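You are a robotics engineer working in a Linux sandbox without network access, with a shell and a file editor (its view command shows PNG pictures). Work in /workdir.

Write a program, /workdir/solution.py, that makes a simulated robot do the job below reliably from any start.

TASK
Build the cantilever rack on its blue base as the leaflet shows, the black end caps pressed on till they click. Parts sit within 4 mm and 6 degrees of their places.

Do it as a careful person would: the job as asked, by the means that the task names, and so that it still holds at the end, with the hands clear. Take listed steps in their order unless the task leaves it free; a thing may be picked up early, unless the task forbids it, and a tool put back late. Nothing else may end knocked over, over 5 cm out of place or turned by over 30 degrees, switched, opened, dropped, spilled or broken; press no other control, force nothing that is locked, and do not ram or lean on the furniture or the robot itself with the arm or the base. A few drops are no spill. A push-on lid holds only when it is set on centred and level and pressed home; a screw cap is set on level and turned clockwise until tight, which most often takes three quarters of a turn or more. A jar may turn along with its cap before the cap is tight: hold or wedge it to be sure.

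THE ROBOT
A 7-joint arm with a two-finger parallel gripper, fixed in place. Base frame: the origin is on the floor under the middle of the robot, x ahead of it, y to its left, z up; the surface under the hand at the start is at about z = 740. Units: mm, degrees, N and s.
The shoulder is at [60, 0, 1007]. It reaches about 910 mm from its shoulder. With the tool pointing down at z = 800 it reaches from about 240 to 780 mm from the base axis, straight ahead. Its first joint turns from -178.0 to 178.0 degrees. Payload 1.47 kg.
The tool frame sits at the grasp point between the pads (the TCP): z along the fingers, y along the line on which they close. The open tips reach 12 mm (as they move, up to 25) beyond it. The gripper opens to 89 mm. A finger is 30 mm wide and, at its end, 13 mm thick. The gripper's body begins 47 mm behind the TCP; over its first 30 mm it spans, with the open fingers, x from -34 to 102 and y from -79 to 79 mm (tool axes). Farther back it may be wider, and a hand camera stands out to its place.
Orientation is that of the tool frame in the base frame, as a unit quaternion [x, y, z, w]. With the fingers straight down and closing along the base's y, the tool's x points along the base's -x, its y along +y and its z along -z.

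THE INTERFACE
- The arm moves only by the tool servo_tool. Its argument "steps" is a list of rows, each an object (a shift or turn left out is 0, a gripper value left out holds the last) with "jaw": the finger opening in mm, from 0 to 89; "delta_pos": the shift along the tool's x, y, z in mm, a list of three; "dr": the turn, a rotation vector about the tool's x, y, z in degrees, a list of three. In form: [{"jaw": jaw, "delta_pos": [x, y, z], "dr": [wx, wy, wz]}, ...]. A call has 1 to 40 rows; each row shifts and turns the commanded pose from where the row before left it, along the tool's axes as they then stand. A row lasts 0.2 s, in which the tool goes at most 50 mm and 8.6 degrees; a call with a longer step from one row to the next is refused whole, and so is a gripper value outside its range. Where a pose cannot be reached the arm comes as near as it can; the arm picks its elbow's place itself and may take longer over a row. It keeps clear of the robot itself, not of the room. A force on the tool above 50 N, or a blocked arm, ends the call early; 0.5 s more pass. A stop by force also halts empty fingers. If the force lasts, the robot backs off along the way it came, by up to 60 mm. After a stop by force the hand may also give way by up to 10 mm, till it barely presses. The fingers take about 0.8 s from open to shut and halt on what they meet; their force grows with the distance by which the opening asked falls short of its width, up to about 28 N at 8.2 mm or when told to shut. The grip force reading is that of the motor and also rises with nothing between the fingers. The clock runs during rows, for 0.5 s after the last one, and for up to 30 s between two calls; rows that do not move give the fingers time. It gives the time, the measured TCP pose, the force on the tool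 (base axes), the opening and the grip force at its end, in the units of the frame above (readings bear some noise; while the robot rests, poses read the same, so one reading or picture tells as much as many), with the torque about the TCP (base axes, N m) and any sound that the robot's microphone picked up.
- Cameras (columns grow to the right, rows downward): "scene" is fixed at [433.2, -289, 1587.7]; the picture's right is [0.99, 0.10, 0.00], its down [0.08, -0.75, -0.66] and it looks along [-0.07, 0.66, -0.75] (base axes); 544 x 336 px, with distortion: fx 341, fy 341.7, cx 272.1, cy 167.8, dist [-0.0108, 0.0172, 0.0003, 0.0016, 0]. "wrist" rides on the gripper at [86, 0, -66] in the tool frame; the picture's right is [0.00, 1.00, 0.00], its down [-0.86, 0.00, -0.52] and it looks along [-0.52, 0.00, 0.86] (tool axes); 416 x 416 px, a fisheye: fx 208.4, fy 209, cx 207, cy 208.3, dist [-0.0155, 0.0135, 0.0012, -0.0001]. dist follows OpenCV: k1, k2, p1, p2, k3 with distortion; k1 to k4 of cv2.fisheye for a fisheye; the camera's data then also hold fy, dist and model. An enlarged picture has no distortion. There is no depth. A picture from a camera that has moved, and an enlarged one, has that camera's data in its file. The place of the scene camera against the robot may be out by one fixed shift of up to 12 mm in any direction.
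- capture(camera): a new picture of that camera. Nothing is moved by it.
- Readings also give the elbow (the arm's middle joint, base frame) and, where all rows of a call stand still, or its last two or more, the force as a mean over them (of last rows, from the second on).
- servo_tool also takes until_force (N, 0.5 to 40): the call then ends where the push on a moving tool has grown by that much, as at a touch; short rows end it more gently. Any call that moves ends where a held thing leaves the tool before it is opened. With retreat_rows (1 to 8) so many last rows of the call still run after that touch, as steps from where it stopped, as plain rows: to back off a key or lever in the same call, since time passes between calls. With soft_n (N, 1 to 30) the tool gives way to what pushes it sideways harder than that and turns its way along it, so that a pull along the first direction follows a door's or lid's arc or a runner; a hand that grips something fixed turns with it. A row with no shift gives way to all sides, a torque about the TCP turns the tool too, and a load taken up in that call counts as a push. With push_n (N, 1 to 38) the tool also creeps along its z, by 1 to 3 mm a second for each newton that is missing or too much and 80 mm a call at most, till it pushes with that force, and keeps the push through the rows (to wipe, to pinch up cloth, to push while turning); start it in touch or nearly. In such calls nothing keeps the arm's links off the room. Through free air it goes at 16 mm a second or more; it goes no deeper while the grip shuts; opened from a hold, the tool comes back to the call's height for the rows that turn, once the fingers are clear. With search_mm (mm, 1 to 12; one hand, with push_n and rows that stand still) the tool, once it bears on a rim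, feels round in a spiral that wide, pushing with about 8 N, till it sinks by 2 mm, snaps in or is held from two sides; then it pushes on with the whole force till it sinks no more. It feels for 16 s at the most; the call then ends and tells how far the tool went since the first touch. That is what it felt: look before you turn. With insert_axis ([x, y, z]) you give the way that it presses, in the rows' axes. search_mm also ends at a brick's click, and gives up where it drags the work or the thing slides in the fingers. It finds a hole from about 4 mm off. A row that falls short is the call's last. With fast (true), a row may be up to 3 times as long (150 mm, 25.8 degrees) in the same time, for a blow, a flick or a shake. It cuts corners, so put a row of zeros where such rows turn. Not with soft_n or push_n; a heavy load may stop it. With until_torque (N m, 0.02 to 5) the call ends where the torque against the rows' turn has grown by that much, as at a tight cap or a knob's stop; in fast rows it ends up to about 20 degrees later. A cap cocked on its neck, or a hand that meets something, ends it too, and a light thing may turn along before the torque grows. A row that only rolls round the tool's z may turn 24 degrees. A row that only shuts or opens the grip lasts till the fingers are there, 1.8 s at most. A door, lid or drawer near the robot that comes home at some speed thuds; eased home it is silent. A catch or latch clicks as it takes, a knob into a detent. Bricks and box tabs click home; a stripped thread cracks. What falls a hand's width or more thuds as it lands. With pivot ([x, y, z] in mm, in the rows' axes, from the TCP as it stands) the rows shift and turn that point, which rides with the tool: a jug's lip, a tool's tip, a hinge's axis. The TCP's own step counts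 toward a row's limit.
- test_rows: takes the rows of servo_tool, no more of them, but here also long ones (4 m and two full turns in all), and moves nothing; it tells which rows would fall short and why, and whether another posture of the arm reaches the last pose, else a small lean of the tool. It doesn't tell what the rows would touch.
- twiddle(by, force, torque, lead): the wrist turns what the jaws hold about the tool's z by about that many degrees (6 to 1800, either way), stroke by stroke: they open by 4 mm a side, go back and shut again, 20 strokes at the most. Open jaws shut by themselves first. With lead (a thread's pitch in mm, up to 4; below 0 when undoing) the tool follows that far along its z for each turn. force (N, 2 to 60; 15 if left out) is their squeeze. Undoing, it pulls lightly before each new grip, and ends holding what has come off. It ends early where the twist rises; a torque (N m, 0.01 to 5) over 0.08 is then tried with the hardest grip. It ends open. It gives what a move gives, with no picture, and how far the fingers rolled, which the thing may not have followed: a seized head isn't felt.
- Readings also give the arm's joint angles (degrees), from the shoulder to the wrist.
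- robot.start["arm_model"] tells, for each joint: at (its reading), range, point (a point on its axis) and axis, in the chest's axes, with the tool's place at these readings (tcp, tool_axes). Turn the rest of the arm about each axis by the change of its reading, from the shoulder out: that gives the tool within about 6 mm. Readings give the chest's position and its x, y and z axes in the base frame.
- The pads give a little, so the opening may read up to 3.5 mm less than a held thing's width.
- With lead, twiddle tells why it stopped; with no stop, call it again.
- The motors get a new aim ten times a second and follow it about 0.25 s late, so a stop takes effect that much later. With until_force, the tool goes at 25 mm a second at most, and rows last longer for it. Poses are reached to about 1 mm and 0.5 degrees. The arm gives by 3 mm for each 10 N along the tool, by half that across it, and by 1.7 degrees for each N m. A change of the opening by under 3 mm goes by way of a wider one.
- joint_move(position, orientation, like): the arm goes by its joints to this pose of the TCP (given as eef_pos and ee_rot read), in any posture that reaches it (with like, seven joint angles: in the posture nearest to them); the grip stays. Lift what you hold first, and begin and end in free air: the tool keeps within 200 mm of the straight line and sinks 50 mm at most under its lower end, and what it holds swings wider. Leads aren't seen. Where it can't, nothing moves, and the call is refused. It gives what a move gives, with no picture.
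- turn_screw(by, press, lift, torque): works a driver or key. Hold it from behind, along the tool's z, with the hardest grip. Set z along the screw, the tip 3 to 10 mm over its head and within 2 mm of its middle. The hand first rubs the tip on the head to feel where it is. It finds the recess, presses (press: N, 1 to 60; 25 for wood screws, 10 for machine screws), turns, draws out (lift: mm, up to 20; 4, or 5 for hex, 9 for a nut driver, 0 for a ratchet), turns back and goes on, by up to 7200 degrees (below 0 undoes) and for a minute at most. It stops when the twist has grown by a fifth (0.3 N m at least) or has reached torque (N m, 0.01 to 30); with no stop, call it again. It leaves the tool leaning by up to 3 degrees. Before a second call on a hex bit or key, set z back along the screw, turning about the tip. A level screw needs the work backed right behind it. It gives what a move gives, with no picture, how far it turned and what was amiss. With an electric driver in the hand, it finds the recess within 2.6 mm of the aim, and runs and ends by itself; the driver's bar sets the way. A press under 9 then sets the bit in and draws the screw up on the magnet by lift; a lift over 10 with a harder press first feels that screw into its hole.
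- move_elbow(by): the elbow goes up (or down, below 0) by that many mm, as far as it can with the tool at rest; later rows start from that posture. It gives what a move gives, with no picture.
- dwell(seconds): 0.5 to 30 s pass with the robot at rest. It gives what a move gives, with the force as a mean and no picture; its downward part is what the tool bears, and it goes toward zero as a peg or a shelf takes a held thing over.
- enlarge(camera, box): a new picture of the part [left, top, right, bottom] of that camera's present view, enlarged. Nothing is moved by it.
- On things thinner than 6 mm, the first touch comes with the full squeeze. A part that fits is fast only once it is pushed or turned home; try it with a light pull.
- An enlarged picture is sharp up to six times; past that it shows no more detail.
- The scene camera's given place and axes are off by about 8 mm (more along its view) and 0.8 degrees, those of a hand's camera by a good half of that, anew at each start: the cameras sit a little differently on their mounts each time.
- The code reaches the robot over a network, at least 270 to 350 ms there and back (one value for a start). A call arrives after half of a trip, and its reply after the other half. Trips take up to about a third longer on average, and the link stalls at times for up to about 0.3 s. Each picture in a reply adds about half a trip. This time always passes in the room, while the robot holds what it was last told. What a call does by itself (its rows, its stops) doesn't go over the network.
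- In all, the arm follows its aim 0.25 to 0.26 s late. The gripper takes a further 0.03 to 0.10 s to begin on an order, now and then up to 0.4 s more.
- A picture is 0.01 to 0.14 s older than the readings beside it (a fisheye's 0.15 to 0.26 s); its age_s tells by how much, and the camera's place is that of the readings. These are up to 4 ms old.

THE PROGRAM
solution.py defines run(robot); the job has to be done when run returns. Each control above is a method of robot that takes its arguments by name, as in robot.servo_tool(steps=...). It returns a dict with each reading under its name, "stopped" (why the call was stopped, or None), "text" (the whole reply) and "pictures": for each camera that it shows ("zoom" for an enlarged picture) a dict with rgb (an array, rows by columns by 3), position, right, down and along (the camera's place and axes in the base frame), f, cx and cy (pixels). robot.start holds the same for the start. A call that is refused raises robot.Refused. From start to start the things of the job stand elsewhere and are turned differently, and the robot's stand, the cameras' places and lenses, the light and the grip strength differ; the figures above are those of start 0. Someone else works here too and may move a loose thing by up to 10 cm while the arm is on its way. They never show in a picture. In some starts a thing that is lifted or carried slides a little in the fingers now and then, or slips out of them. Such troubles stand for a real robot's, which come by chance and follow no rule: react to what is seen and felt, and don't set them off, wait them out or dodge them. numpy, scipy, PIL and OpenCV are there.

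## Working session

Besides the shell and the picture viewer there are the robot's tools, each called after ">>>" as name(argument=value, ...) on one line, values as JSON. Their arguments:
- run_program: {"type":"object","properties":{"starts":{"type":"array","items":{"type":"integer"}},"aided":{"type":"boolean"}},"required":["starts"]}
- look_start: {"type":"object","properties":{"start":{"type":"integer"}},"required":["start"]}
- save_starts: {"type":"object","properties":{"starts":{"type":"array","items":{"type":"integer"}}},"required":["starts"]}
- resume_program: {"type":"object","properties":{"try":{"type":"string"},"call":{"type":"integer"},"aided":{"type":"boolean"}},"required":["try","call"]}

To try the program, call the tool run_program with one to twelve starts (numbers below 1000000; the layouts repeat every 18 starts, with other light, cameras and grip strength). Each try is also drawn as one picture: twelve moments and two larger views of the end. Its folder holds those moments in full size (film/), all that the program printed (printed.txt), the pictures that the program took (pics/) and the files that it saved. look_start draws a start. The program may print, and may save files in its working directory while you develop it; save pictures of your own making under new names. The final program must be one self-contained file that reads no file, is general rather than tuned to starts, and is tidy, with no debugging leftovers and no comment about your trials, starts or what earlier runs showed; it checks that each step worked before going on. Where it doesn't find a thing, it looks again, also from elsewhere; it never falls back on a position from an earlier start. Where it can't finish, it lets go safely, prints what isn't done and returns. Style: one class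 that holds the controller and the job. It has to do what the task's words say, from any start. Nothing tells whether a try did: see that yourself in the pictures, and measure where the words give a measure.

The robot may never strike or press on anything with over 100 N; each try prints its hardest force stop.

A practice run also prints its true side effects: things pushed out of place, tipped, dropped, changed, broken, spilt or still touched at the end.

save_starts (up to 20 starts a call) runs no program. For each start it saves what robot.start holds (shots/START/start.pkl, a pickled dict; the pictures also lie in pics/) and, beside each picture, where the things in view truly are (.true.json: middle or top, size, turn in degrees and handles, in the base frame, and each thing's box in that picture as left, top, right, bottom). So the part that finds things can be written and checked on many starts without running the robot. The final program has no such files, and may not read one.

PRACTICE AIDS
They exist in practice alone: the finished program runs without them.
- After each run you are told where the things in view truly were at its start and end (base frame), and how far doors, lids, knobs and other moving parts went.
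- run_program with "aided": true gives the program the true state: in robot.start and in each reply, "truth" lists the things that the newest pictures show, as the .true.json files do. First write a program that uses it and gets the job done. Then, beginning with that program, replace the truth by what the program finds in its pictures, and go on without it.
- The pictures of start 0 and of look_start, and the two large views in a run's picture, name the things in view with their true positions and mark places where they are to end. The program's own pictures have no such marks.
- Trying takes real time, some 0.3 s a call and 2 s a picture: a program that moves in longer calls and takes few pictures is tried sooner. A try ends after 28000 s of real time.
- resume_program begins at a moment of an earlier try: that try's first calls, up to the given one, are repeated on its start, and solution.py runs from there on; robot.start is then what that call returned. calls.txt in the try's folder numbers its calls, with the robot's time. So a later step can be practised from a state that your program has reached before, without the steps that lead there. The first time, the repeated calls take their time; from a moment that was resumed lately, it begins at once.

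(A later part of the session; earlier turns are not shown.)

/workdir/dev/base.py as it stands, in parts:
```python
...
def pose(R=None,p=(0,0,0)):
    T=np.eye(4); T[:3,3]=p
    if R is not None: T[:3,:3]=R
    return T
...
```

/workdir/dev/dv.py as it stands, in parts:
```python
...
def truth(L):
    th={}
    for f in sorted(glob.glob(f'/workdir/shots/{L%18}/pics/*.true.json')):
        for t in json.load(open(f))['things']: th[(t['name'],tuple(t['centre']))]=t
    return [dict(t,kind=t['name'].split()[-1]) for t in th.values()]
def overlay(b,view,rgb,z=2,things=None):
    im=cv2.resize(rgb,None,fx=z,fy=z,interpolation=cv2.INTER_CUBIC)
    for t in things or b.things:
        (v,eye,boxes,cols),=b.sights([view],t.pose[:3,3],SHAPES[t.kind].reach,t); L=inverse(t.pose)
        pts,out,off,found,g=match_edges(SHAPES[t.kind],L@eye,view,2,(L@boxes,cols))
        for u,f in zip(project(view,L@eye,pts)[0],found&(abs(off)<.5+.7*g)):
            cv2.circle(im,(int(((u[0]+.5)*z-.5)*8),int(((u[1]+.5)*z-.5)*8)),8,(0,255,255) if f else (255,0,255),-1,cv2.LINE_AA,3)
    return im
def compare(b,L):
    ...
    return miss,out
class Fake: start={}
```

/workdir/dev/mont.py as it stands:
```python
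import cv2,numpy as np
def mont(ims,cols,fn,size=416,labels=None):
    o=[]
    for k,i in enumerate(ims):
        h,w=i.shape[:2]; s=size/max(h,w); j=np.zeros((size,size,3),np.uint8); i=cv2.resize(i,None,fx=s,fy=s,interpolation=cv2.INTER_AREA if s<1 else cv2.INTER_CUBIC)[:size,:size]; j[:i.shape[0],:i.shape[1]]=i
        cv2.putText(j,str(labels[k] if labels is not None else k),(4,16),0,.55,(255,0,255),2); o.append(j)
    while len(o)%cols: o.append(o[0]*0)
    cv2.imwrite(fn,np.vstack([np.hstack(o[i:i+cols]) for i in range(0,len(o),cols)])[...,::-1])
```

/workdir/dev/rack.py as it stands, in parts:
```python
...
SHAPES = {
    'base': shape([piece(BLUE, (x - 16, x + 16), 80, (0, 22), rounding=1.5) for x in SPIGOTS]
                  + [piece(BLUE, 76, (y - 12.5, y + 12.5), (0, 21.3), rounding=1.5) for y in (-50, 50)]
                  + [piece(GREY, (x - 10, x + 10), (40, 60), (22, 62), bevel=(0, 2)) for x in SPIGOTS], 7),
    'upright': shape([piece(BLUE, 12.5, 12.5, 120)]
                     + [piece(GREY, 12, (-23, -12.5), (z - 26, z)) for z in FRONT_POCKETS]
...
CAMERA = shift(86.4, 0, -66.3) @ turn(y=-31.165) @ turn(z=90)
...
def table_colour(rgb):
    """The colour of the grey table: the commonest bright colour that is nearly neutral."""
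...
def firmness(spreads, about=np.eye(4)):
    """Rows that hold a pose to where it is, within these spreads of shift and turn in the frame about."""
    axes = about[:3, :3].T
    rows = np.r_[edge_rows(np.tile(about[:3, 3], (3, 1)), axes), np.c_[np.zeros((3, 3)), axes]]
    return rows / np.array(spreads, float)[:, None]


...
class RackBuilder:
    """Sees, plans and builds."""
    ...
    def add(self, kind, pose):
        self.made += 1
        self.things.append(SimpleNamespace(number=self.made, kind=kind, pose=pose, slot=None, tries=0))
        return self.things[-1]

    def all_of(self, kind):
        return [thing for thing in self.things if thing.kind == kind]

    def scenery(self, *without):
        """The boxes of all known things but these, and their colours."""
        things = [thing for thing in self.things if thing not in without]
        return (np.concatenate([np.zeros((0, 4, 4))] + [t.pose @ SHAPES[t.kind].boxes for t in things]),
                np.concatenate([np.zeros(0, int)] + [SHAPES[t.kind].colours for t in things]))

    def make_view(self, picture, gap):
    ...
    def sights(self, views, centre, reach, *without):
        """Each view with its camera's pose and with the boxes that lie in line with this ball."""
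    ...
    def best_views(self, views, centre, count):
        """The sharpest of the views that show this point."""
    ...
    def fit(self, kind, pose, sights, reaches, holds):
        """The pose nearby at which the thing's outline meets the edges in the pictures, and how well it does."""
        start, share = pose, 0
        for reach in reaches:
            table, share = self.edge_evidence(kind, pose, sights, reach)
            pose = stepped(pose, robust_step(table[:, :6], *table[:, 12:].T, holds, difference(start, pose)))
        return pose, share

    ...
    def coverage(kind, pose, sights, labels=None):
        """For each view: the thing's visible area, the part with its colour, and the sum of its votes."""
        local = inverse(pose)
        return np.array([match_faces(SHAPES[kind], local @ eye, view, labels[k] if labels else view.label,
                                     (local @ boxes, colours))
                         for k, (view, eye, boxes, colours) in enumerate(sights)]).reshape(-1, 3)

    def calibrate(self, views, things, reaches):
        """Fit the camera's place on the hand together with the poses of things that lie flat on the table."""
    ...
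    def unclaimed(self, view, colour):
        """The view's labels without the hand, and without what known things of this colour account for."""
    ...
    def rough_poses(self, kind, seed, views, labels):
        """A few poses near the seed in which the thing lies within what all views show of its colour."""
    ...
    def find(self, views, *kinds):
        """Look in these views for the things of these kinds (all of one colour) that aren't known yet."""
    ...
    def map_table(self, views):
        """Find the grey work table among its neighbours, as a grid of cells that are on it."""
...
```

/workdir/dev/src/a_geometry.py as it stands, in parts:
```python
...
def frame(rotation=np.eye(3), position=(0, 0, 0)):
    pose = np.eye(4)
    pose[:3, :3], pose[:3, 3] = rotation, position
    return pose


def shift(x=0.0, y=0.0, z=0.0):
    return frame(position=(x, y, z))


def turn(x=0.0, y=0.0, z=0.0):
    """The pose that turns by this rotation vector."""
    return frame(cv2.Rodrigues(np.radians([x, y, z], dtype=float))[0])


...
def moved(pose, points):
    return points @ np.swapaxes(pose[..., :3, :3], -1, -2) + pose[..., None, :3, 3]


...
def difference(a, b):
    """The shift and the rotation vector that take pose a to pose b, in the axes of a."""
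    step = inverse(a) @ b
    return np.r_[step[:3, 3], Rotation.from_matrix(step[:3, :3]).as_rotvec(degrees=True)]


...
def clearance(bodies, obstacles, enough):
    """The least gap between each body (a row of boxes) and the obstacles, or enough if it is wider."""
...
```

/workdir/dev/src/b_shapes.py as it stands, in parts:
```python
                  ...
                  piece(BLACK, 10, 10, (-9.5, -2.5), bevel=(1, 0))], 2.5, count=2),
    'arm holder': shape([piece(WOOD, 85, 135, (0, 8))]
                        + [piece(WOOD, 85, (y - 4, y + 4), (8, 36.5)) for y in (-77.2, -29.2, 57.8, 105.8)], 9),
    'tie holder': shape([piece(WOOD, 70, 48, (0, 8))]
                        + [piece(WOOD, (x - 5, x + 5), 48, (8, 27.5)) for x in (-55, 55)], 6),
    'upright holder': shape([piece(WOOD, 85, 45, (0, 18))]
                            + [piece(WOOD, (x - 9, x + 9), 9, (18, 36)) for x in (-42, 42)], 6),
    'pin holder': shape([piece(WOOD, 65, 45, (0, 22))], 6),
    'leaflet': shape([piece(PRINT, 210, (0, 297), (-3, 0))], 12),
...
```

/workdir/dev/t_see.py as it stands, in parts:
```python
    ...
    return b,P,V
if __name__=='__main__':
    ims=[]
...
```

View /tmp/a.png

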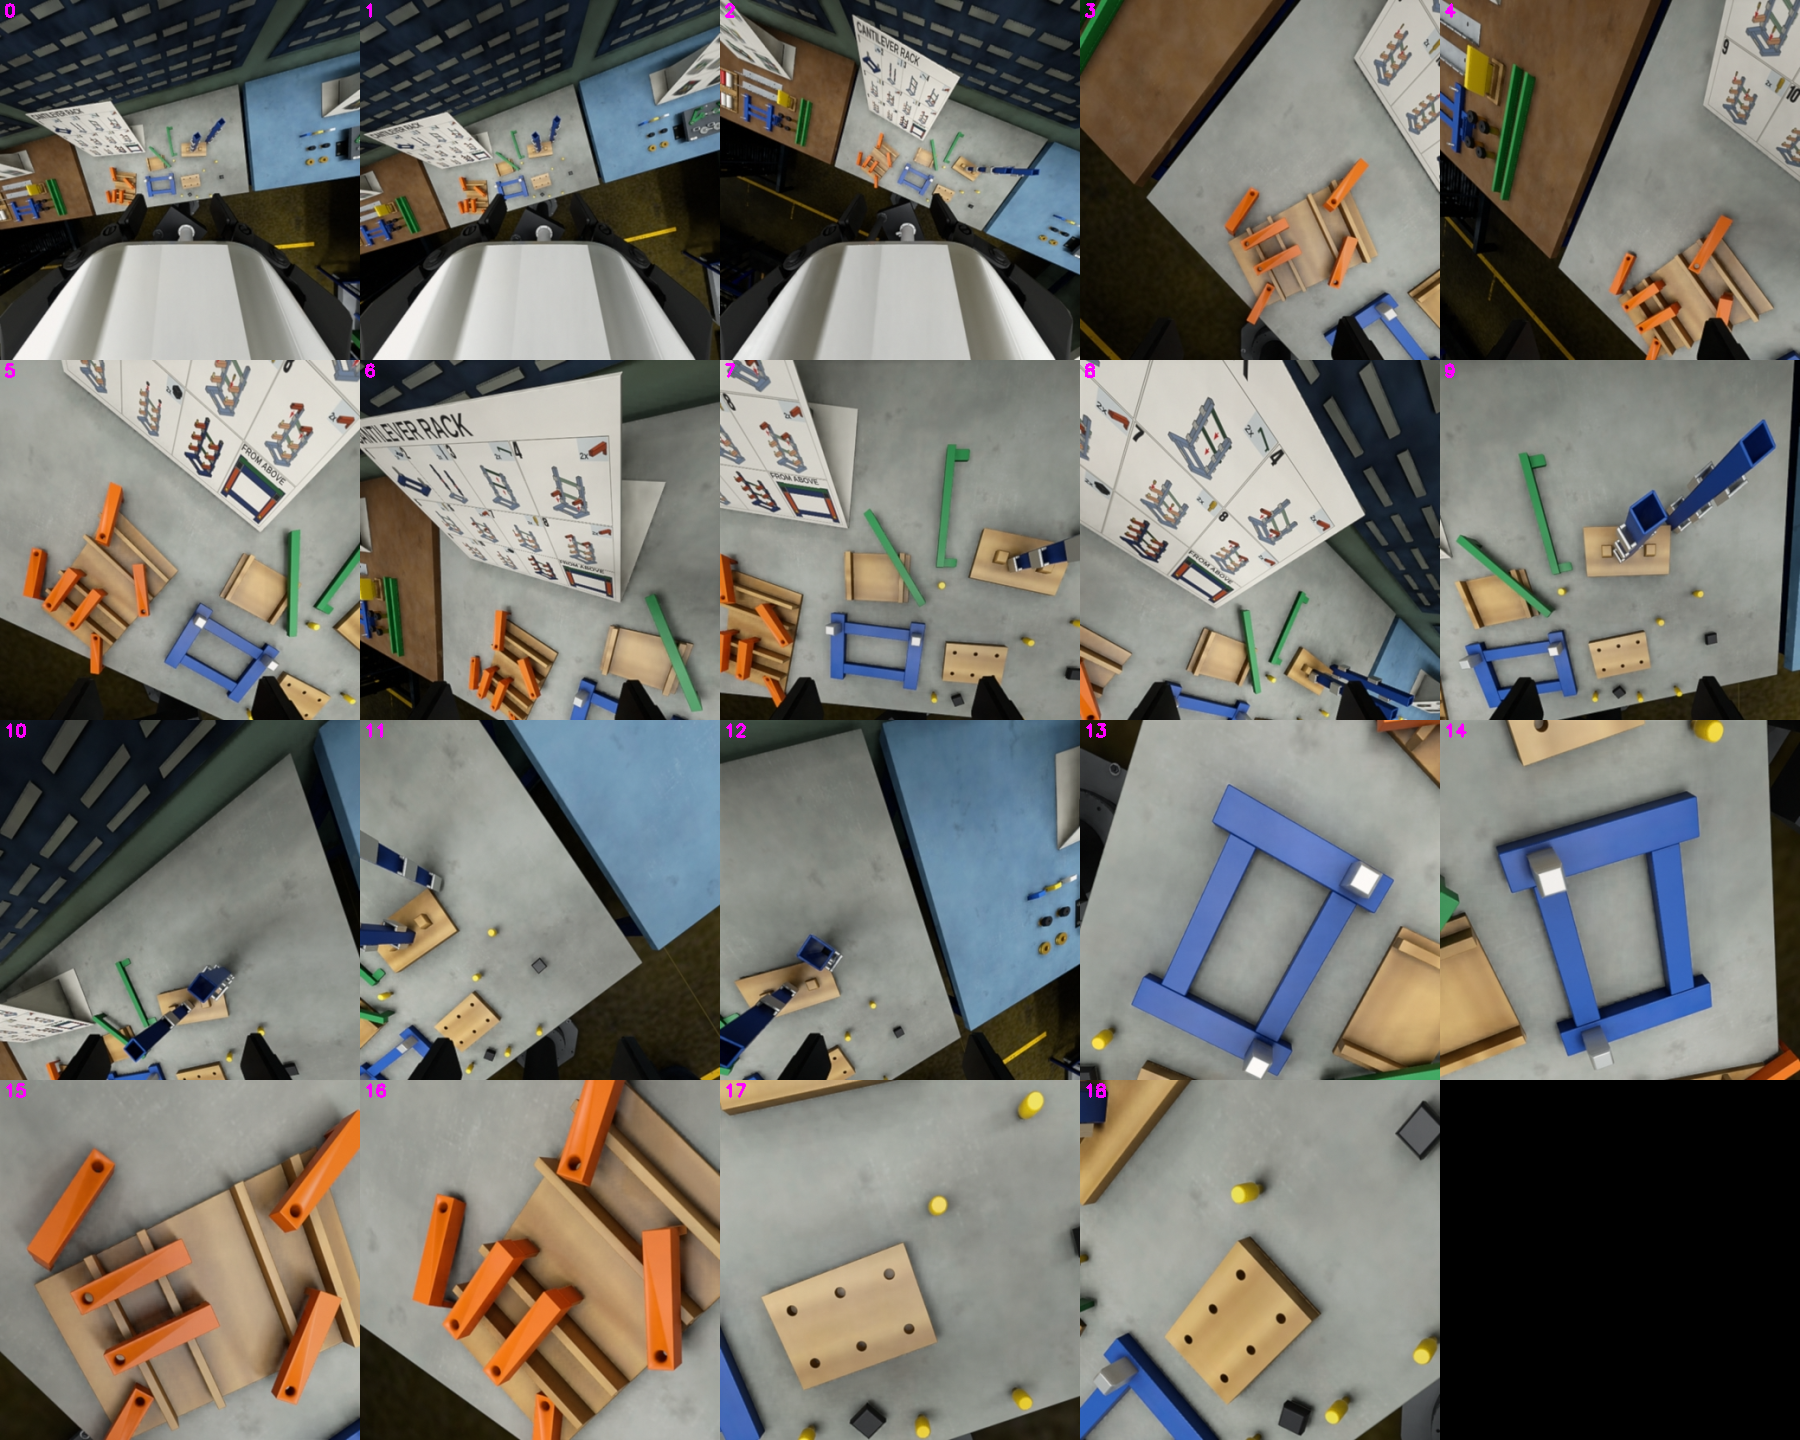

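```bash
cd /workdir/dev; python3 -c "
from dv import *
for t in truth(0)[:5]: print({k:v for k,v in t.items() if k!='box'})
for t in truth(2)[:4]: print({k:v for k,v in t.items() if k!='box'})
"
cat > gt.py <<'E'
from dv import *
def data(s):
    f=[x for x in glob.glob(f'/workdir/runs/*_start{s}/data.pkl')]
    return pickle.load(open(sorted(f)[0],'rb'))
RS=Rotation.random(400000,random_state=0).as_matrix()
def load(s):
    P,L=data(s); b=RackBuilder(Fake()); b.grey=table_colour(P[0]['rgb']); V=[b.make_view(p,88.8) for p in P]; return b,P,V
E
python3 - <<'E'
import sys; sys.path.insert(0,'/workdir/dev')
from dv import *
Fake.start=dict(ee_rot=[0,1,0,0],eef_pos=[0,0,0])
from gt import *
for s in range(45,63):
    P,L=data(s); print(s,len(P),[table_colour(p['rgb']).astype(int).tolist() for p in (P[0],P[2],P[7],P[9],P[-1])])
E
```

```text
{'name': 'blue rack base', 'centre': [262.0, 375.0, 771.0], 'size': [212.0, 160.0, 62.0], 'yaw': -48.0, 'tilt': 0, 'foot_top_z': [740.0, 802.0], 'kind': 'base'}
{'name': 'blue upright', 'centre': [705.0, 274.0, 860.0], 'size': [25.0, 46.0, 240.0], 'yaw': -17.0, 'tilt': 0, 'foot_top_z': [740.0, 980.0], 'kind': 'upright'}
{'name': 'blue upright', 'centre': [602.0, 323.0, 878.0], 'size': [25.0, 46.0, 240.0], 'yaw': -112.0, 'tilt': 0, 'foot_top_z': [758.0, 998.0], 'kind': 'upright'}
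{'name': 'orange arm', 'centre': [-5.0, 618.0, 774.0], 'size': [20.0, 98.0, 46.0], 'yaw': -61.0, 'tilt': 0, 'foot_top_z': [751.0, 797.0], 'kind': 'arm'}
{'name': 'yellow stop pin', 'centre': [468.0, 388.0, 759.0], 'size': [14.0, 14.0, 38.0], 'yaw': 28.0, 'tilt': 0, 'foot_top_z': [740.0, 778.0], 'kind': 'pin'}
{'name': 'blue rack base', 'centre': [332.0, 375.0, 771.0], 'size': [212.0, 160.0, 62.0], 'yaw': -45.0, 'tilt': 0, 'foot_top_z': [740.0, 802.0], 'kind': 'base'}
{'name': 'blue upright', 'centre': [487.0, 172.0, 785.0], 'size': [25.0, 46.0, 240.0], 'yaw': -29.0, 'tilt': 90, 'foot_top_z': [762.0, 808.0], 'kind': 'upright'}
{'name': 'blue upright', 'centre': [595.0, 84.0, 860.0], 'size': [25.0, 46.0, 240.0], 'yaw': 33.0, 'tilt': 0, 'foot_top_z': [740.0, 980.0], 'kind': 'upright'}
{'name': 'orange arm', 'centre': [148.0, 434.0, 759.0], 'size': [20.0, 98.0, 46.0], 'yaw': 45.0, 'tilt': 96, 'foot_top_z': [740.0, 779.0], 'kind': 'arm'}
45 19 [[173, 174, 164], [172, 172, 164], [153, 154, 143], [161, 163, 151], [159, 160, 149]]
46 19 [[198, 197, 185], [199, 196, 185], [181, 181, 169], [169, 170, 158], [171, 172, 161]]
47 19 [[128, 121, 104], [150, 144, 128], [147, 143, 128], [161, 152, 138], [140, 137, 122]]
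48 18 [[142, 141, 141], [136, 132, 123], [153, 152, 145], [158, 154, 148], [179, 176, 169]]
49 13 [[129, 127, 121], [166, 162, 152], [145, 143, 132], [144, 142, 131], [166, 163, 151]]
50 19 [[194, 188, 169], [193, 186, 168], [163, 159, 141], [180, 176, 155], [184, 180, 159]]
51 19 [[168, 158, 140], [193, 182, 161], [189, 181, 161], [233, 219, 197], [218, 208, 185]]
52 18 [[251, 250, 240], [199, 201, 188], [187, 191, 176], [193, 195, 182], [201, 204, 189]]
53 19 [[200, 191, 175], [191, 185, 168], [181, 177, 158], [180, 176, 157], [181, 176, 159]]
54 19 [[180, 181, 174], [185, 185, 180], [139, 142, 135], [140, 143, 136], [154, 157, 150]]
55 13 [[147, 157, 150], [160, 169, 160], [153, 163, 152], [163, 174, 163], [158, 169, 158]]
56 19 [[202, 194, 174], [201, 192, 174], [187, 181, 158], [174, 168, 147], [201, 194, 171]]
57 17 [[180, 175, 157], [177, 171, 153], [152, 150, 131], [145, 143, 125], [139, 137, 120]]
58 19 [[185, 178, 163], [178, 172, 152], [161, 156, 137], [182, 176, 156], [166, 160, 142]]
59 19 [[192, 190, 174], [201, 197, 181], [205, 203, 187], [205, 204, 188], [223, 222, 205]]
60 19 [[179, 171, 157], [188, 178, 159], [185, 178, 158], [183, 175, 157], [172, 165, 148]]
61 13 [[232, 226, 205], [205, 197, 178], [197, 194, 172], [167, 164, 144], [197, 194, 171]]
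62 19 [[228, 235, 227], [195, 200, 189], [191, 199, 185], [165, 171, 158], [198, 207, 195]]
```

```bash
cd /workdir/dev; sed -i 's/^class Fake: start={}/class Fake: start=dict(ee_rot=[0,1,0,0],eef_pos=[0,0,0],finger_gap=88.8)/' dv.py
cat > gt.py <<'E'
from dv import *
def data(s):
    f=[x for x in glob.glob(f'/workdir/runs/*_start{s}/data.pkl')]
    return pickle.load(open(sorted(f)[0],'rb'))
def load(s):
    P,L=data(s); b=RackBuilder(Fake()); b.grey=np.median([table_colour(p['rgb']) for p in P[3:]],0); V=[b.make_view(p,88.8) for p in P]; return b,P,V
def cands(t):
    out=[]; tl=np.radians(t['tilt'])
    for a in range(0,360,6):
        for c in np.arange(0,360,2):
            R=(turn(z=a)@turn(y=t['tilt'])@turn(z=c))[:3,:3]
            yaw=np.degrees(np.arctan2(R[1,0],R[0,0]))
            if abs((yaw-t['yaw']+180)%360-180)<1.1 or np.hypot(R[1,0],R[0,0])<0.25 and c%12==0:
                p=frame(R,t['centre']); z=moved(p,SHAPES[t['kind']].corners)[:,2]
                if 'foot_top_z' not in t or max(abs(z.min()-t['foot_top_z'][0]),abs(z.max()-t['foot_top_z'][1]))<7: out.append(p)
        if t['tilt']==0 and out: return [frame(turn(z=t['yaw'])[:3,:3],t['centre'])]
    return out
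def make(s):
    b,P,V=load(s); T=truth(s); b.map_table(V[:3])
    t=[t for t in T if t['kind']=='base'][0]; base=b.add('base',shift(*t['centre'][:2],740)@turn(z=t['yaw']))
    b.calibrate(V[3:],[base],(10,6,4,3,2,2,2))
    for t in T:
        if t['kind']=='base': continue
        C=cands(t); S=b.sights(b.best_views(V[3:],np.array(t['centre']),6),np.array(t['centre']),SHAPES[t['kind']].reach)
        if not C: print(s,'no cand',t); continue
        sc=np.array([b.coverage(t['kind'],p,S[:4])[:,2].sum() for p in C])
        F=[b.fit(t['kind'],C[k],S,(4,3,2),firmness((1,1,1,4,4,4))) for k in np.argsort(-sc)[:6]]
        p,sh=max(F,key=lambda f:f[1]*(1+max(0,b.coverage(t['kind'],f[0],S)[:,2].sum())))
        x=b.add(t['kind'],p); x.share=sh
    for g in (('arm holder',),('tie holder','upright holder','pin holder'),('tie',),('cap',),('arm',),('pin',)): b.find(V[3:],*g)
    print(s,s%18,difference(CAMERA,b.mount),[(x.kind,round(x.share,2)) for x in b.things if getattr(x,'share',1)<.55],*compare(b,s),flush=True)
    pickle.dump(([(x.kind,x.pose) for x in b.things],b.mount,b.grey),open(f'/workdir/dev/gt/{s}.pkl','wb'))
if __name__=='__main__':
    from multiprocessing import Pool
    with Pool(2) as p: p.map(make,list(map(int,sys.argv[1:])),1)
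E
mkdir -p gt; export OMP_NUM_THREADS=1 OPENBLAS_NUM_THREADS=1; time python3 gt.py $(seq 45 62)
```

```text
46 10 [ 3.97  3.54  8.56 -0.01 -0.34  0.41] [('arm', np.float64(0.47))] {'leaflet': 1} []
45 9 [ 4.48  2.93  2.32 -0.02 -0.07 -0.19] [] {'cap': 2, 'leaflet': 1} ['arm@[112, 417, 755] d2.5 tilt 9/10']
47 11 [ 1.1   0.19 -6.92  0.02 -0.46  0.14] [('arm', np.float64(0.28)), ('arm', np.float64(0.36))] {'cap': 2, 'leaflet': 1} []
48 12 [-2.19  2.   -2.55 -0.25  0.1   0.25] [('arm', np.float64(0.32)), ('arm', np.float64(0.11)), ('arm', np.float64(0.47)), ('arm', np.float64(0.43))] {'cap': 2, 'arm holder': 1, 'leaflet': 1} ['arm@[0, 298, 750] d1.9 tilt 5/16', 'arm@[-148, 538, 758] d4.9 tilt 53/46', 'pin@[361, 646, 759] d1.5 tilt 6/0', 'arm@[47, 436, 750] d1.4 tilt 10/16']
49 13 [ 3.08  2.52 -7.16 -0.13 -0.01 -0.07] [('arm', np.float64(0.48)), ('arm', np.float64(0.25)), ('arm', np.float64(0.28))] {'cap': 2, 'arm holder': 1, 'leaflet': 1} ['pin@[447, 660, 759] d2.5 tilt 1/0', 'arm@[59, 310, 755] d2.7 tilt 19/21', 'arm@[12, 548, 762] d2.5 tilt 26/32', 'pin@[532, 313, 759] d1.3 tilt 5/0', 'pin@[609, 393, 759] d2.4 tilt 2/0', 'arm@[102, 533, 762] d3.7 tilt 20/31']
50 14 [-0.5   5.94 -0.62  0.75  0.03  0.15] [('arm', np.float64(0.25))] {'cap': 2, 'leaflet': 1} ['pin@[494, 242, 759] d2.4 tilt 1/0', 'arm@[243, 232, 750] d2.2 tilt 9/16', 'pin@[647, 463, 759] d2.3 tilt 2/0']
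52 16 [-2.57 -2.76  4.26  0.02 -0.01  0.06] [('upright', np.float64(0.48))] {'leaflet': 1} []
51 15 [ 0.71  3.41 -3.02 -0.59  0.19 -0.25] [('upright', np.float64(0.55)), ('arm', np.float64(0.48)), ('arm', np.float64(0.34)), ('arm', np.float64(0.5))] {'cap': 2, 'upright holder': 1, 'leaflet': 1} ['arm@[559, 65, 750] d0.4 tilt 3/16']
54 0 [ 3.06  6.42 -4.    0.52 -0.    0.3 ] [('arm', np.float64(0.48))] {'leaflet': 1} ['arm@[-58, 664, 750] d0.6 tilt 6/16']
53 no cand {'name': 'green back tie', 'centre': [725.0, 131.0, 747.0], 'size': [200.0, 15.0, 41.0], 'yaw': 56.0, 'tilt': 90, 'foot_top_z': [740.0, 755.0], 'box': [113, 228, 191, 276], 'kind': 'tie'}
53 17 [-0.77  0.81  1.76 -0.11  0.02 -0.16] [('upright', np.float64(0.51)), ('upright', np.float64(0.52)), ('arm', np.float64(0.23)), ('arm', np.float64(0.43)), ('arm', np.float64(0.39))] {'cap': 2, 'arm holder': 1, 'pin holder': 1, 'leaflet': 1} ['arm@[513, 480, 765] d2.2 tilt 32/31']
55 1 [ 1.72  0.24 10.22  0.16  0.18  0.1 ] [('arm', np.float64(0.43)), ('arm', np.float64(0.53))] {'cap': 2, 'arm holder': 1, 'leaflet': 1} ['arm@[104, 547, 750] d2.0 tilt 9/16', 'arm@[109, 456, 750] d3.2 tilt 13/16', 'arm@[297, 717, 750] d2.3 tilt 87/90']
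56 2 [ 0.51  2.51 -2.1   0.33  0.02  0.16] [('arm', np.float64(0.36))] {'pin holder': 1, 'leaflet': 1} ['arm@[173, 720, 755] d1.7 tilt 11/21']
57 no cand {'name': 'green back tie', 'centre': [228.0, 715.0, 747.0], 'size': [200.0, 15.0, 41.0], 'yaw': -76.0, 'tilt': 90, 'foot_top_z': [740.0, 755.0], 'box': [389, 89, 438, 141], 'kind': 'tie'}
57 3 [ 0.71  1.18  1.52 -0.49  0.09  0.14] [('arm', np.float64(0.17)), ('arm', np.float64(0.47)), ('arm', np.float64(0.52))] {'cap': 2, 'arm holder': 1, 'leaflet': 1} ['arm@[-304, 528, 750] d1.7 tilt 8/16']
58 4 [-1.16  0.02 -3.76 -0.31 -0.39 -0.14] [('arm', np.float64(0.25)), ('arm', np.float64(0.39))] {'arm holder': 1, 'leaflet': 1} ['arm@[15, 476, 765] d1.3 tilt 6/22', 'arm@[-21, 585, 755] d1.5 tilt 1/21', 'pin@[646, 412, 759] d2.4 tilt 3/0']
59 5 [ 0.63  0.94  8.16 -0.04  0.41  0.02] [('pin', np.float64(0.49)), ('arm', np.float64(0.41)), ('pin', np.float64(0.53)), ('pin', np.float64(0.51)), ('pin', np.float64(0.51)), ('arm', np.float64(0.19))] {'arm holder': 1, 'leaflet': 1} ['upright@[749, 502, 860] d3.0 tilt 0/0', 'arm@[-54, 490, 758] d2.1 tilt 53/48']
61 7 [ -3.23   5.86 -13.31   0.33   0.47  -0.04] [('arm', np.float64(0.21)), ('arm', np.float64(0.4)), ('arm', np.float64(0.49)), ('arm', np.float64(0.42)), ('arm', np.float64(0.48))] {'cap': 2, 'leaflet': 1} ['arm@[395, 727, 750] d3.1 tilt 19/16', 'pin@[705, 169, 759] d3.2 tilt 1/0', 'pin@[636, 0, 759] d2.4 tilt 4/0', 'arm@[519, 676, 750] d2.9 tilt 90/90', 'arm@[522, 569, 774] d2.4 tilt 0/0', 'tie@[513, 323, 762] d3.0 tilt 9/0']
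60 no cand {'name': 'green back tie', 'centre': [637.0, 371.0, 747.0], 'size': [200.0, 15.0, 41.0], 'yaw': -40.0, 'tilt': 90, 'foot_top_z': [740.0, 755.0], 'box': [161, 260, 216, 300], 'kind': 'tie'}
60 6 [ 1.86  1.27  6.2   0.3   0.16 -0.03] [('upright', np.float64(0.49)), ('upright', np.float64(0.37)), ('arm', np.float64(0.43)), ('pin', np.float64(0.54)), ('arm', np.float64(0.54)), ('pin', np.float64(0.39))] {'cap': 2, 'arm holder': 1, 'tie holder': 1, 'pin holder': 1, 'leaflet': 1} []
62 no cand {'name': 'green back tie', 'centre': [788.0, 129.0, 747.0], 'size': [200.0, 15.0, 41.0], 'yaw': -104.0, 'tilt': 90, 'foot_top_z': [740.0, 755.0], 'box': [199, 248, 273, 274], 'kind': 'tie'}
62 8 [-1.2   0.39 -0.04  0.02  0.06 -0.26] [('arm', np.float64(0.18)), ('arm', np.float64(0.4)), ('arm', np.float64(0.5)), ('pin', np.float64(0.46)), ('arm', np.float64(0.43))] {'cap': 1, 'arm holder': 1, 'leaflet': 1} ['arm@[689, 598, 750] d1.7 tilt 5/16']
real	3m57.677s
user	7m0.156s
sys	0m15.999s
```

```bash
cd /workdir/dev; cat >> gt.py <<'E'
def world(s):
    b,P,V=load(s); th,b.mount,_=pickle.load(open(f'/workdir/dev/gt/{s}.pkl','rb'))
    for k,p in th: b.add(k,p)
    return b,P,V
E
python3 - <<'E'
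from gt import *
ims=[]
for s,k in ((48,-4),(57,-4),(62,-4),(58,-3)):
    b,P,V=world(s); ims+=[overlay(b,V[k],P[k]['rgb']),PAL[V[k].label]]
mont(ims,4,'/tmp/a.png',480)
E
```

```text
(no output)
```

View /tmp/a.png

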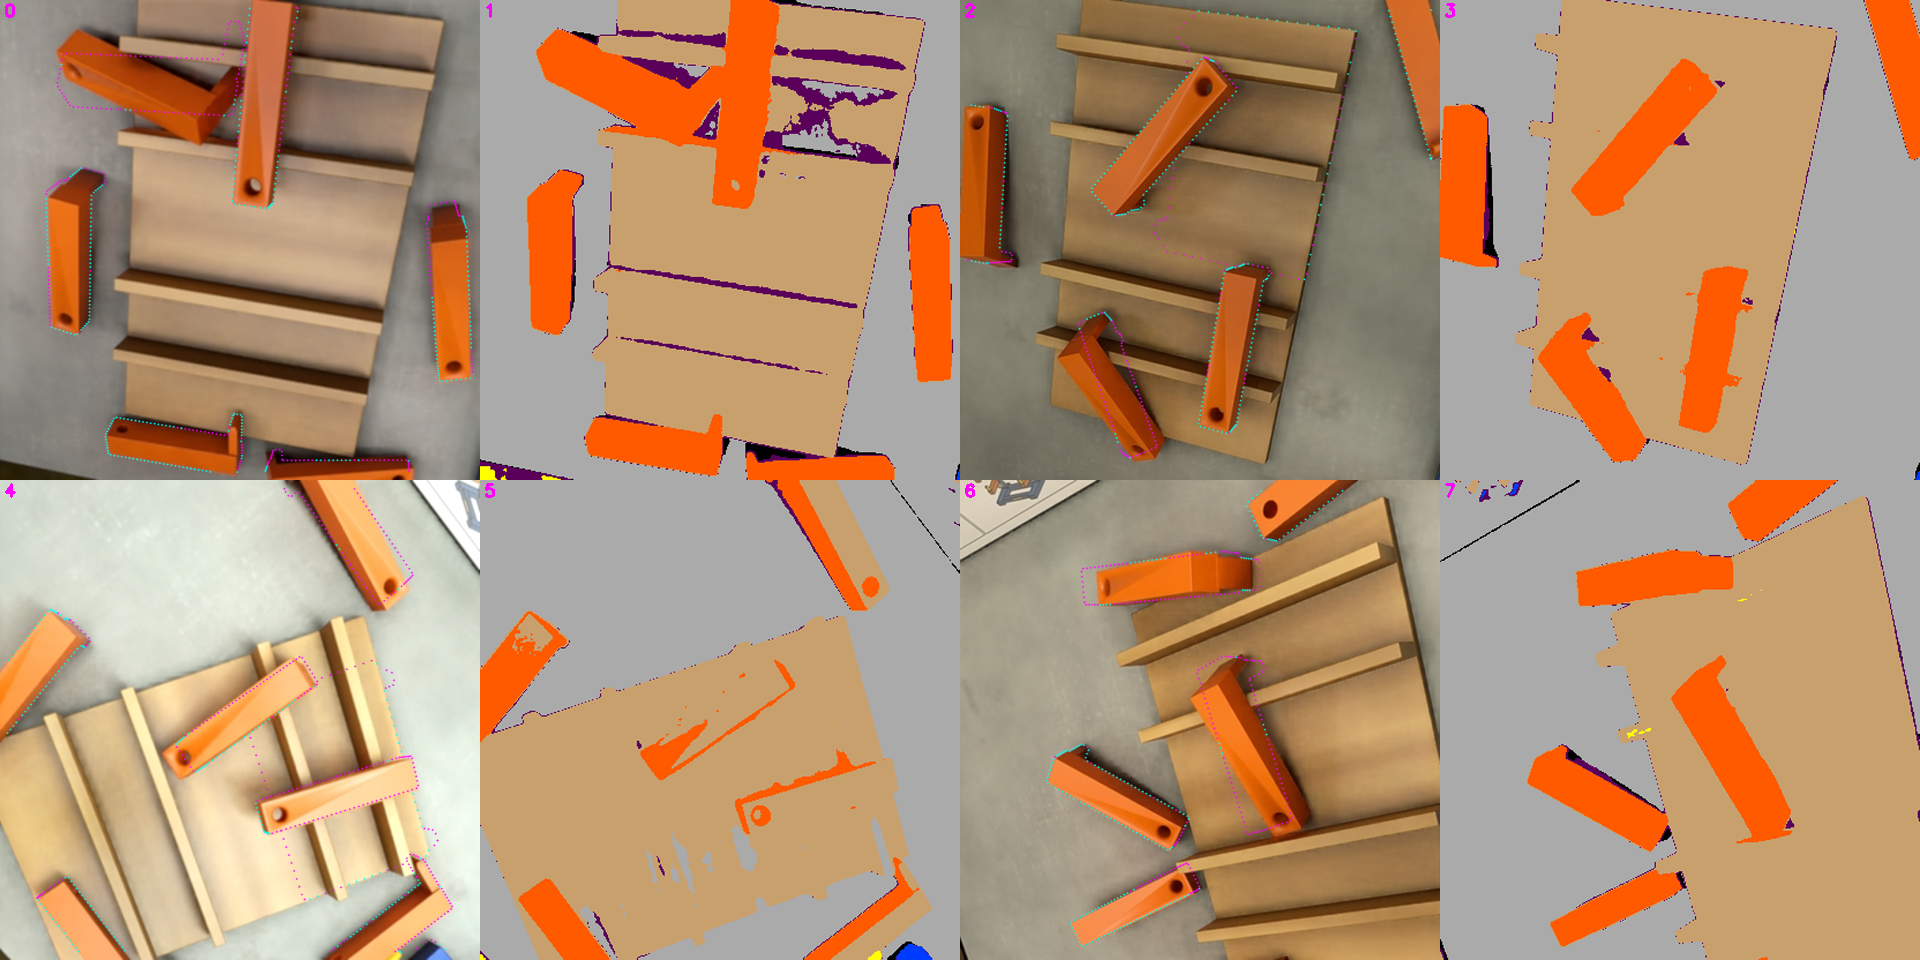

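```bash
cd /workdir/dev; python3 - <<'E'
from gt import *
for s in (48,58):
  for t in truth(s):
    if t['kind']=='arm': print(s,t['centre'],t['yaw'],t['tilt'],t['foot_top_z'])
b,P,V=world(48)
for x in b.all_of('arm'):
    z=moved(x.pose,SHAPES['arm'].corners)[:,2]; z2=moved(x.pose@box(10,49,23),CORNERS)[:,2]
    print(x.pose[:3,3],np.degrees(np.arctan2(x.pose[1,:3],x.pose[0,:3])),x.pose[2,:3],z.min().round(),z.max().round(),z2.min().round(),z2.max().round())
E
```

```text
48 [-120.0, 305.0, 756.0] 92.0 107 [740.0, 773.0]
48 [0.0, 298.0, 750.0] 99.0 16 [715.0, 786.0]
48 [-148.0, 538.0, 758.0] -90.0 46 [722.0, 793.0]
48 [-195.0, 423.0, 750.0] -7.0 16 [715.0, 786.0]
48 [-75.0, 529.0, 774.0] 0.0 0 [751.0, 797.0]
48 [47.0, 436.0, 750.0] 16.0 16 [715.0, 786.0]
58 [-59.0, 323.0, 755.0] 99.0 10 [723.0, 786.0]
58 [15.0, 476.0, 765.0] 5.0 22 [725.0, 805.0]
58 [-21.0, 585.0, 755.0] -106.0 21 [716.0, 794.0]
58 [-119.0, 392.0, 750.0] 103.0 16 [715.0, 786.0]
58 [-104.0, 470.0, 750.0] 45.0 16 [715.0, 786.0]
58 [92.0, 604.0, 763.0] 102.0 180 [740.0, 786.0]
[-120.82  303.9   755.66] [ 92.02   1.96 -88.05] [-0.96 -0.   -0.28] 740.0 770.0 740.0 772.0
[  0.84 296.26 749.84] [ 101.8  -168.4    75.71] [-0.09  0.04  1.  ] 728.0 776.0 724.0 776.0
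[-146.67  542.08  760.47] [-83.05   4.16 -87.41] [-0.8   0.04  0.6 ] 742.0 784.0 737.0 784.0
[-195.69  423.51  750.41] [  -6.42   84.15 -107.91] [0.05 0.22 0.98] 737.0 784.0 717.0 784.0
[-75.94 528.52 774.05] [ 0.36 90.37 46.51] [-0.01 -0.01  1.  ] 750.0 798.0 750.0 798.0
[ 45.76 436.6  750.22] [ 17.36 106.98 -62.06] [-0.03  0.18  0.98] 735.0 782.0 718.0 782.0
```

```bash
cd /workdir/dev; python3 - <<'E'
import re
s=open('gt.py').read()
a=s.index('def cands'); b=s.index('def make')
s=s[:a]+'''def cands(t):
    if t['tilt']==0: return [frame(turn(z=t['yaw'])[:3,:3],t['centre'])]
    out=[]; bb=CORNERS*t['size']/2
    for c in np.arange(0,360,2):
        R0=(turn(y=t['tilt'])@turn(z=c))[:3,:3]
        if abs(np.ptp((bb@R0.T)[:,2])-np.ptp(t['foot_top_z']))>2.5: continue
        for a in ([t['yaw']-np.degrees(np.arctan2(R0[1,0],R0[0,0]))] if abs(R0[2,0])<.9 else range(0,360,4)):
            p=frame(turn(z=a)[:3,:3]@R0,t['centre'])
            if moved(p,SHAPES[t['kind']].corners)[:,2].min()>736 or t['centre'][2]<748: out.append(p)
    return out
'''+s[b:]
s=s.replace("firmness((1,1,1,4,4,4))","firmness((.15,.15,.15,.5,.5,.5))")
open('gt.py','w').write(s)
E
sed -i "s/round(x.share,2)/float(round(x.share,2))/" gt.py; export OMP_NUM_THREADS=1 OPENBLAS_NUM_THREADS=1; time python3 gt.py $(seq 45 62)
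```

```text
46 10 [ 3.97  3.54  8.56 -0.01 -0.34  0.41] [] {'leaflet': 1} []
45 9 [ 4.48  2.93  2.32 -0.02 -0.07 -0.19] [] {'cap': 2, 'leaflet': 1} []
47 11 [ 1.1   0.19 -6.92  0.02 -0.46  0.14] [('upright', 0.54), ('arm', 0.43)] {'cap': 2, 'leaflet': 1} []
48 12 [-2.19  2.   -2.55 -0.25  0.1   0.25] [('pin', 0.51)] {'cap': 2, 'arm holder': 1, 'leaflet': 1} []
49 13 [ 3.08  2.52 -7.16 -0.13 -0.01 -0.07] [('pin', 0.55), ('pin', 0.5)] {'cap': 2, 'leaflet': 1} []
50 14 [-0.5   5.94 -0.62  0.75  0.03  0.15] [('upright', 0.5)] {'cap': 2, 'leaflet': 1} []
51 15 [ 0.71  3.41 -3.02 -0.59  0.19 -0.25] [('upright', 0.54), ('arm', 0.48), ('arm', 0.5)] {'cap': 2, 'upright holder': 1, 'leaflet': 1} []
52 16 [-2.57 -2.76  4.26  0.02 -0.01  0.06] [] {'leaflet': 1} []
53 17 [-0.77  0.81  1.76 -0.11  0.02 -0.16] [('upright', 0.48)] {'cap': 2, 'pin holder': 1, 'leaflet': 1} []
54 0 [ 3.06  6.42 -4.    0.52 -0.    0.3 ] [] {'leaflet': 1} []
55 1 [ 1.72  0.24 10.22  0.16  0.18  0.1 ] [] {'cap': 2, 'arm holder': 1, 'leaflet': 1} []
56 2 [ 0.51  2.51 -2.1   0.33  0.02  0.16] [] {'pin holder': 1, 'leaflet': 1} []
57 3 [ 0.71  1.18  1.52 -0.49  0.09  0.14] [] {'cap': 2, 'arm holder': 1, 'leaflet': 1} []
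58 4 [-1.16  0.02 -3.76 -0.31 -0.39 -0.14] [] {'leaflet': 1} []
59 5 [ 0.63  0.94  8.16 -0.04  0.41  0.02] [('pin', 0.42), ('pin', 0.53), ('pin', 0.54), ('pin', 0.51), ('pin', 0.5)] {'arm holder': 1, 'leaflet': 1} []
60 6 [ 1.86  1.27  6.2   0.3   0.16 -0.03] [('upright', 0.37), ('pin', 0.54), ('pin', 0.53), ('pin', 0.4)] {'cap': 2, 'arm holder': 1, 'tie holder': 1, 'pin holder': 1, 'leaflet': 1} []
61 7 [ -3.23   5.86 -13.31   0.33   0.47  -0.04] [('arm', 0.44), ('arm', 0.53), ('pin', 0.27), ('arm', 0.38), ('pin', 0.44), ('arm', 0.38), ('arm', 0.36), ('arm', 0.45)] {'cap': 2, 'leaflet': 1} []
62 8 [-1.2   0.39 -0.04  0.02  0.06 -0.26] [('arm', 0.5), ('pin', 0.46), ('arm', 0.42)] {'cap': 1, 'leaflet': 1} []
real	3m1.456s
user	5m19.925s
sys	0m16.936s
```

```bash
cd /workdir/dev; python3 - <<'E'
from gt import *
ims=[]
for s in (48,55,57,59,60):
    b,P,V=world(s); b.things=[t for t in b.things if 'holder' not in t.kind]; b.map_table(V[:3])
    c=np.mean([t.pose[:3,3] for t in b.all_of('arm')],0); c[2]=750
    views=b.best_views(V[3:],c,6); labels=[b.unclaimed(v,WOOD) for v in views]; S=b.sights(views,c,300)
    for p in b.rough_poses('arm holder',c,views,labels):
        q,sh=b.fit('arm holder',p,S,(12,12,6,3,2),FLAT); cv=b.coverage('arm holder',q,S,labels)
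        print(s,p[:3,3],difference(p,q),round(sh,2),cv[:,1]/cv[:,0],cv[:,2].sum().round(),clearance((q@SHAPES['arm holder'].boxes)[None],b.scenery()[0],0))
E
```

```text
48 [-67.51 405.84 740.  ] [-10.13  -8.44   0.08   0.01   0.03 -10.08] 0.41 [0.94 0.84 0.97 0.87 0.87 0.84] 129405.0 [-16.3]
48 [-67.51 405.84 740.  ] [  6.1  -14.5    0.06  -0.    -0.02 -10.1 ] 0.33 [0.9  0.82 0.96 0.91 0.87 0.84] 143591.0 [-16.07]
48 [-91.51 405.84 740.  ] [14.39 -5.51 -0.03 -0.01 -0.03 -9.25] 0.21 [0.89 0.82 0.95 0.88 0.86 0.85] 129882.0 [-9.35]
48 [-91.51 405.84 740.  ] [-17.61 -10.78   0.05  -0.01  -0.03 -10.1 ] 0.33 [0.9  0.81 0.96 0.9  0.87 0.84] 142930.0 [-16.53]
55 [211.74 493.78 740.  ] [6.3  7.89 0.01 0.04 0.01 7.82] 0.03 [0.75 0.75 0.9  0.77 0.81 0.79] 103229.0 [-10.94]
55 [211.74 493.78 740.  ] [ -6.18 -14.4    0.01  -0.    -0.     0.8 ] 0.02 [0.8  0.79 0.84 0.76 0.85 0.83] 122123.0 [-14.19]
55 [229.74 493.78 740.  ] [ 10.01 -14.11   0.16  -0.01  -0.01  -9.41] 0.21 [0.8  0.79 0.9  0.77 0.94 0.89] 124692.0 [-9.4]
55 [229.74 493.78 740.  ] [-11.61   3.07   0.2   -0.01   0.03 -10.07] 0.23 [0.88 0.88 0.88 0.85 0.92 0.95] 148937.0 [-11.97]
57 [-156.33  507.28  740.  ] [ 6.24 -0.79  0.17 -0.05  0.   -0.18] 0.07 [0.71 0.74 0.74 0.72 0.68 0.72] 82912.0 [-13.36]
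57 [-156.33  507.28  740.  ] [-2.84 -4.46  0.16  0.02 -0.02  4.  ] 0.03 [0.68 0.74 0.7  0.67 0.67 0.69] 81679.0 [-17.13]
57 [-150.33  531.28  740.  ] [-3.    9.17  0.01  0.   -0.02  5.79] 0.05 [0.73 0.74 0.71 0.67 0.67 0.7 ] 87456.0 [-8.3]
57 [-150.33  531.28  740.  ] [-13.85  -7.19  -0.11  -0.03   0.     6.3 ] 0.05 [0.7  0.69 0.66 0.62 0.64 0.64] 63995.0 [-14.19]
59 [ 46.1  379.76 740.  ] [-3.05  7.79 -0.11 -0.01  0.01  2.17] 0.04 [0.92 0.86 0.8  0.82 0.77 0.77] 111209.0 [-11.68]
59 [ 46.1  379.76 740.  ] [13.59 -3.22 -0.01 -0.    0.01 -2.04] 0.05 [0.95 0.88 0.88 0.85 0.83 0.84] 131909.0 [-6.75]
59 [ 28.1  373.76 740.  ] [-3.82 -5.82  0.21  0.04  0.   -6.57] 0.48 [0.97 0.94 0.8  0.9  0.77 0.81] 117729.0 [-9.61]
59 [ 28.1  373.76 740.  ] [ 3.6   5.05  0.35 -0.04 -0.02 -6.55] 0.33 [0.97 0.93 0.79 0.92 0.78 0.83] 124936.0 [-13.37]
60 [218.87 516.04 740.  ] [ 0.68  5.5   0.05  0.01 -0.01  2.43] 0.04 [0.84 0.82 0.76 0.72 0.83 0.78] 127360.0 [-9.59]
60 [218.87 516.04 740.  ] [ 7.69 -8.02  0.03  0.02  0.    3.24] 0.03 [0.88 0.85 0.84 0.79 0.85 0.79] 137416.0 [-9.68]
60 [260.87 546.04 740.  ] [13.53  4.02 -0.04 -0.    0.01  2.93] 0.03 [0.71 0.69 0.65 0.64 0.65 0.64] 70029.0 [-8.23]
60 [260.87 546.04 740.  ] [-10.12  12.33  -0.09  -0.01  -0.    -0.6 ] 0.02 [0.68 0.62 0.6  0.61 0.65 0.6 ] 56367.0 [-8.16]
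```

```bash
cd /workdir/dev; python3 - <<'E'
from gt import *
ims=[]
for s in range(45,63):
    P,L=data(s); ims.append(P[1]['rgb'][10:290,60:340])
mont(ims,6,'/tmp/a.png',320,list(range(45,63)))
E
```

```text
(no output)
```

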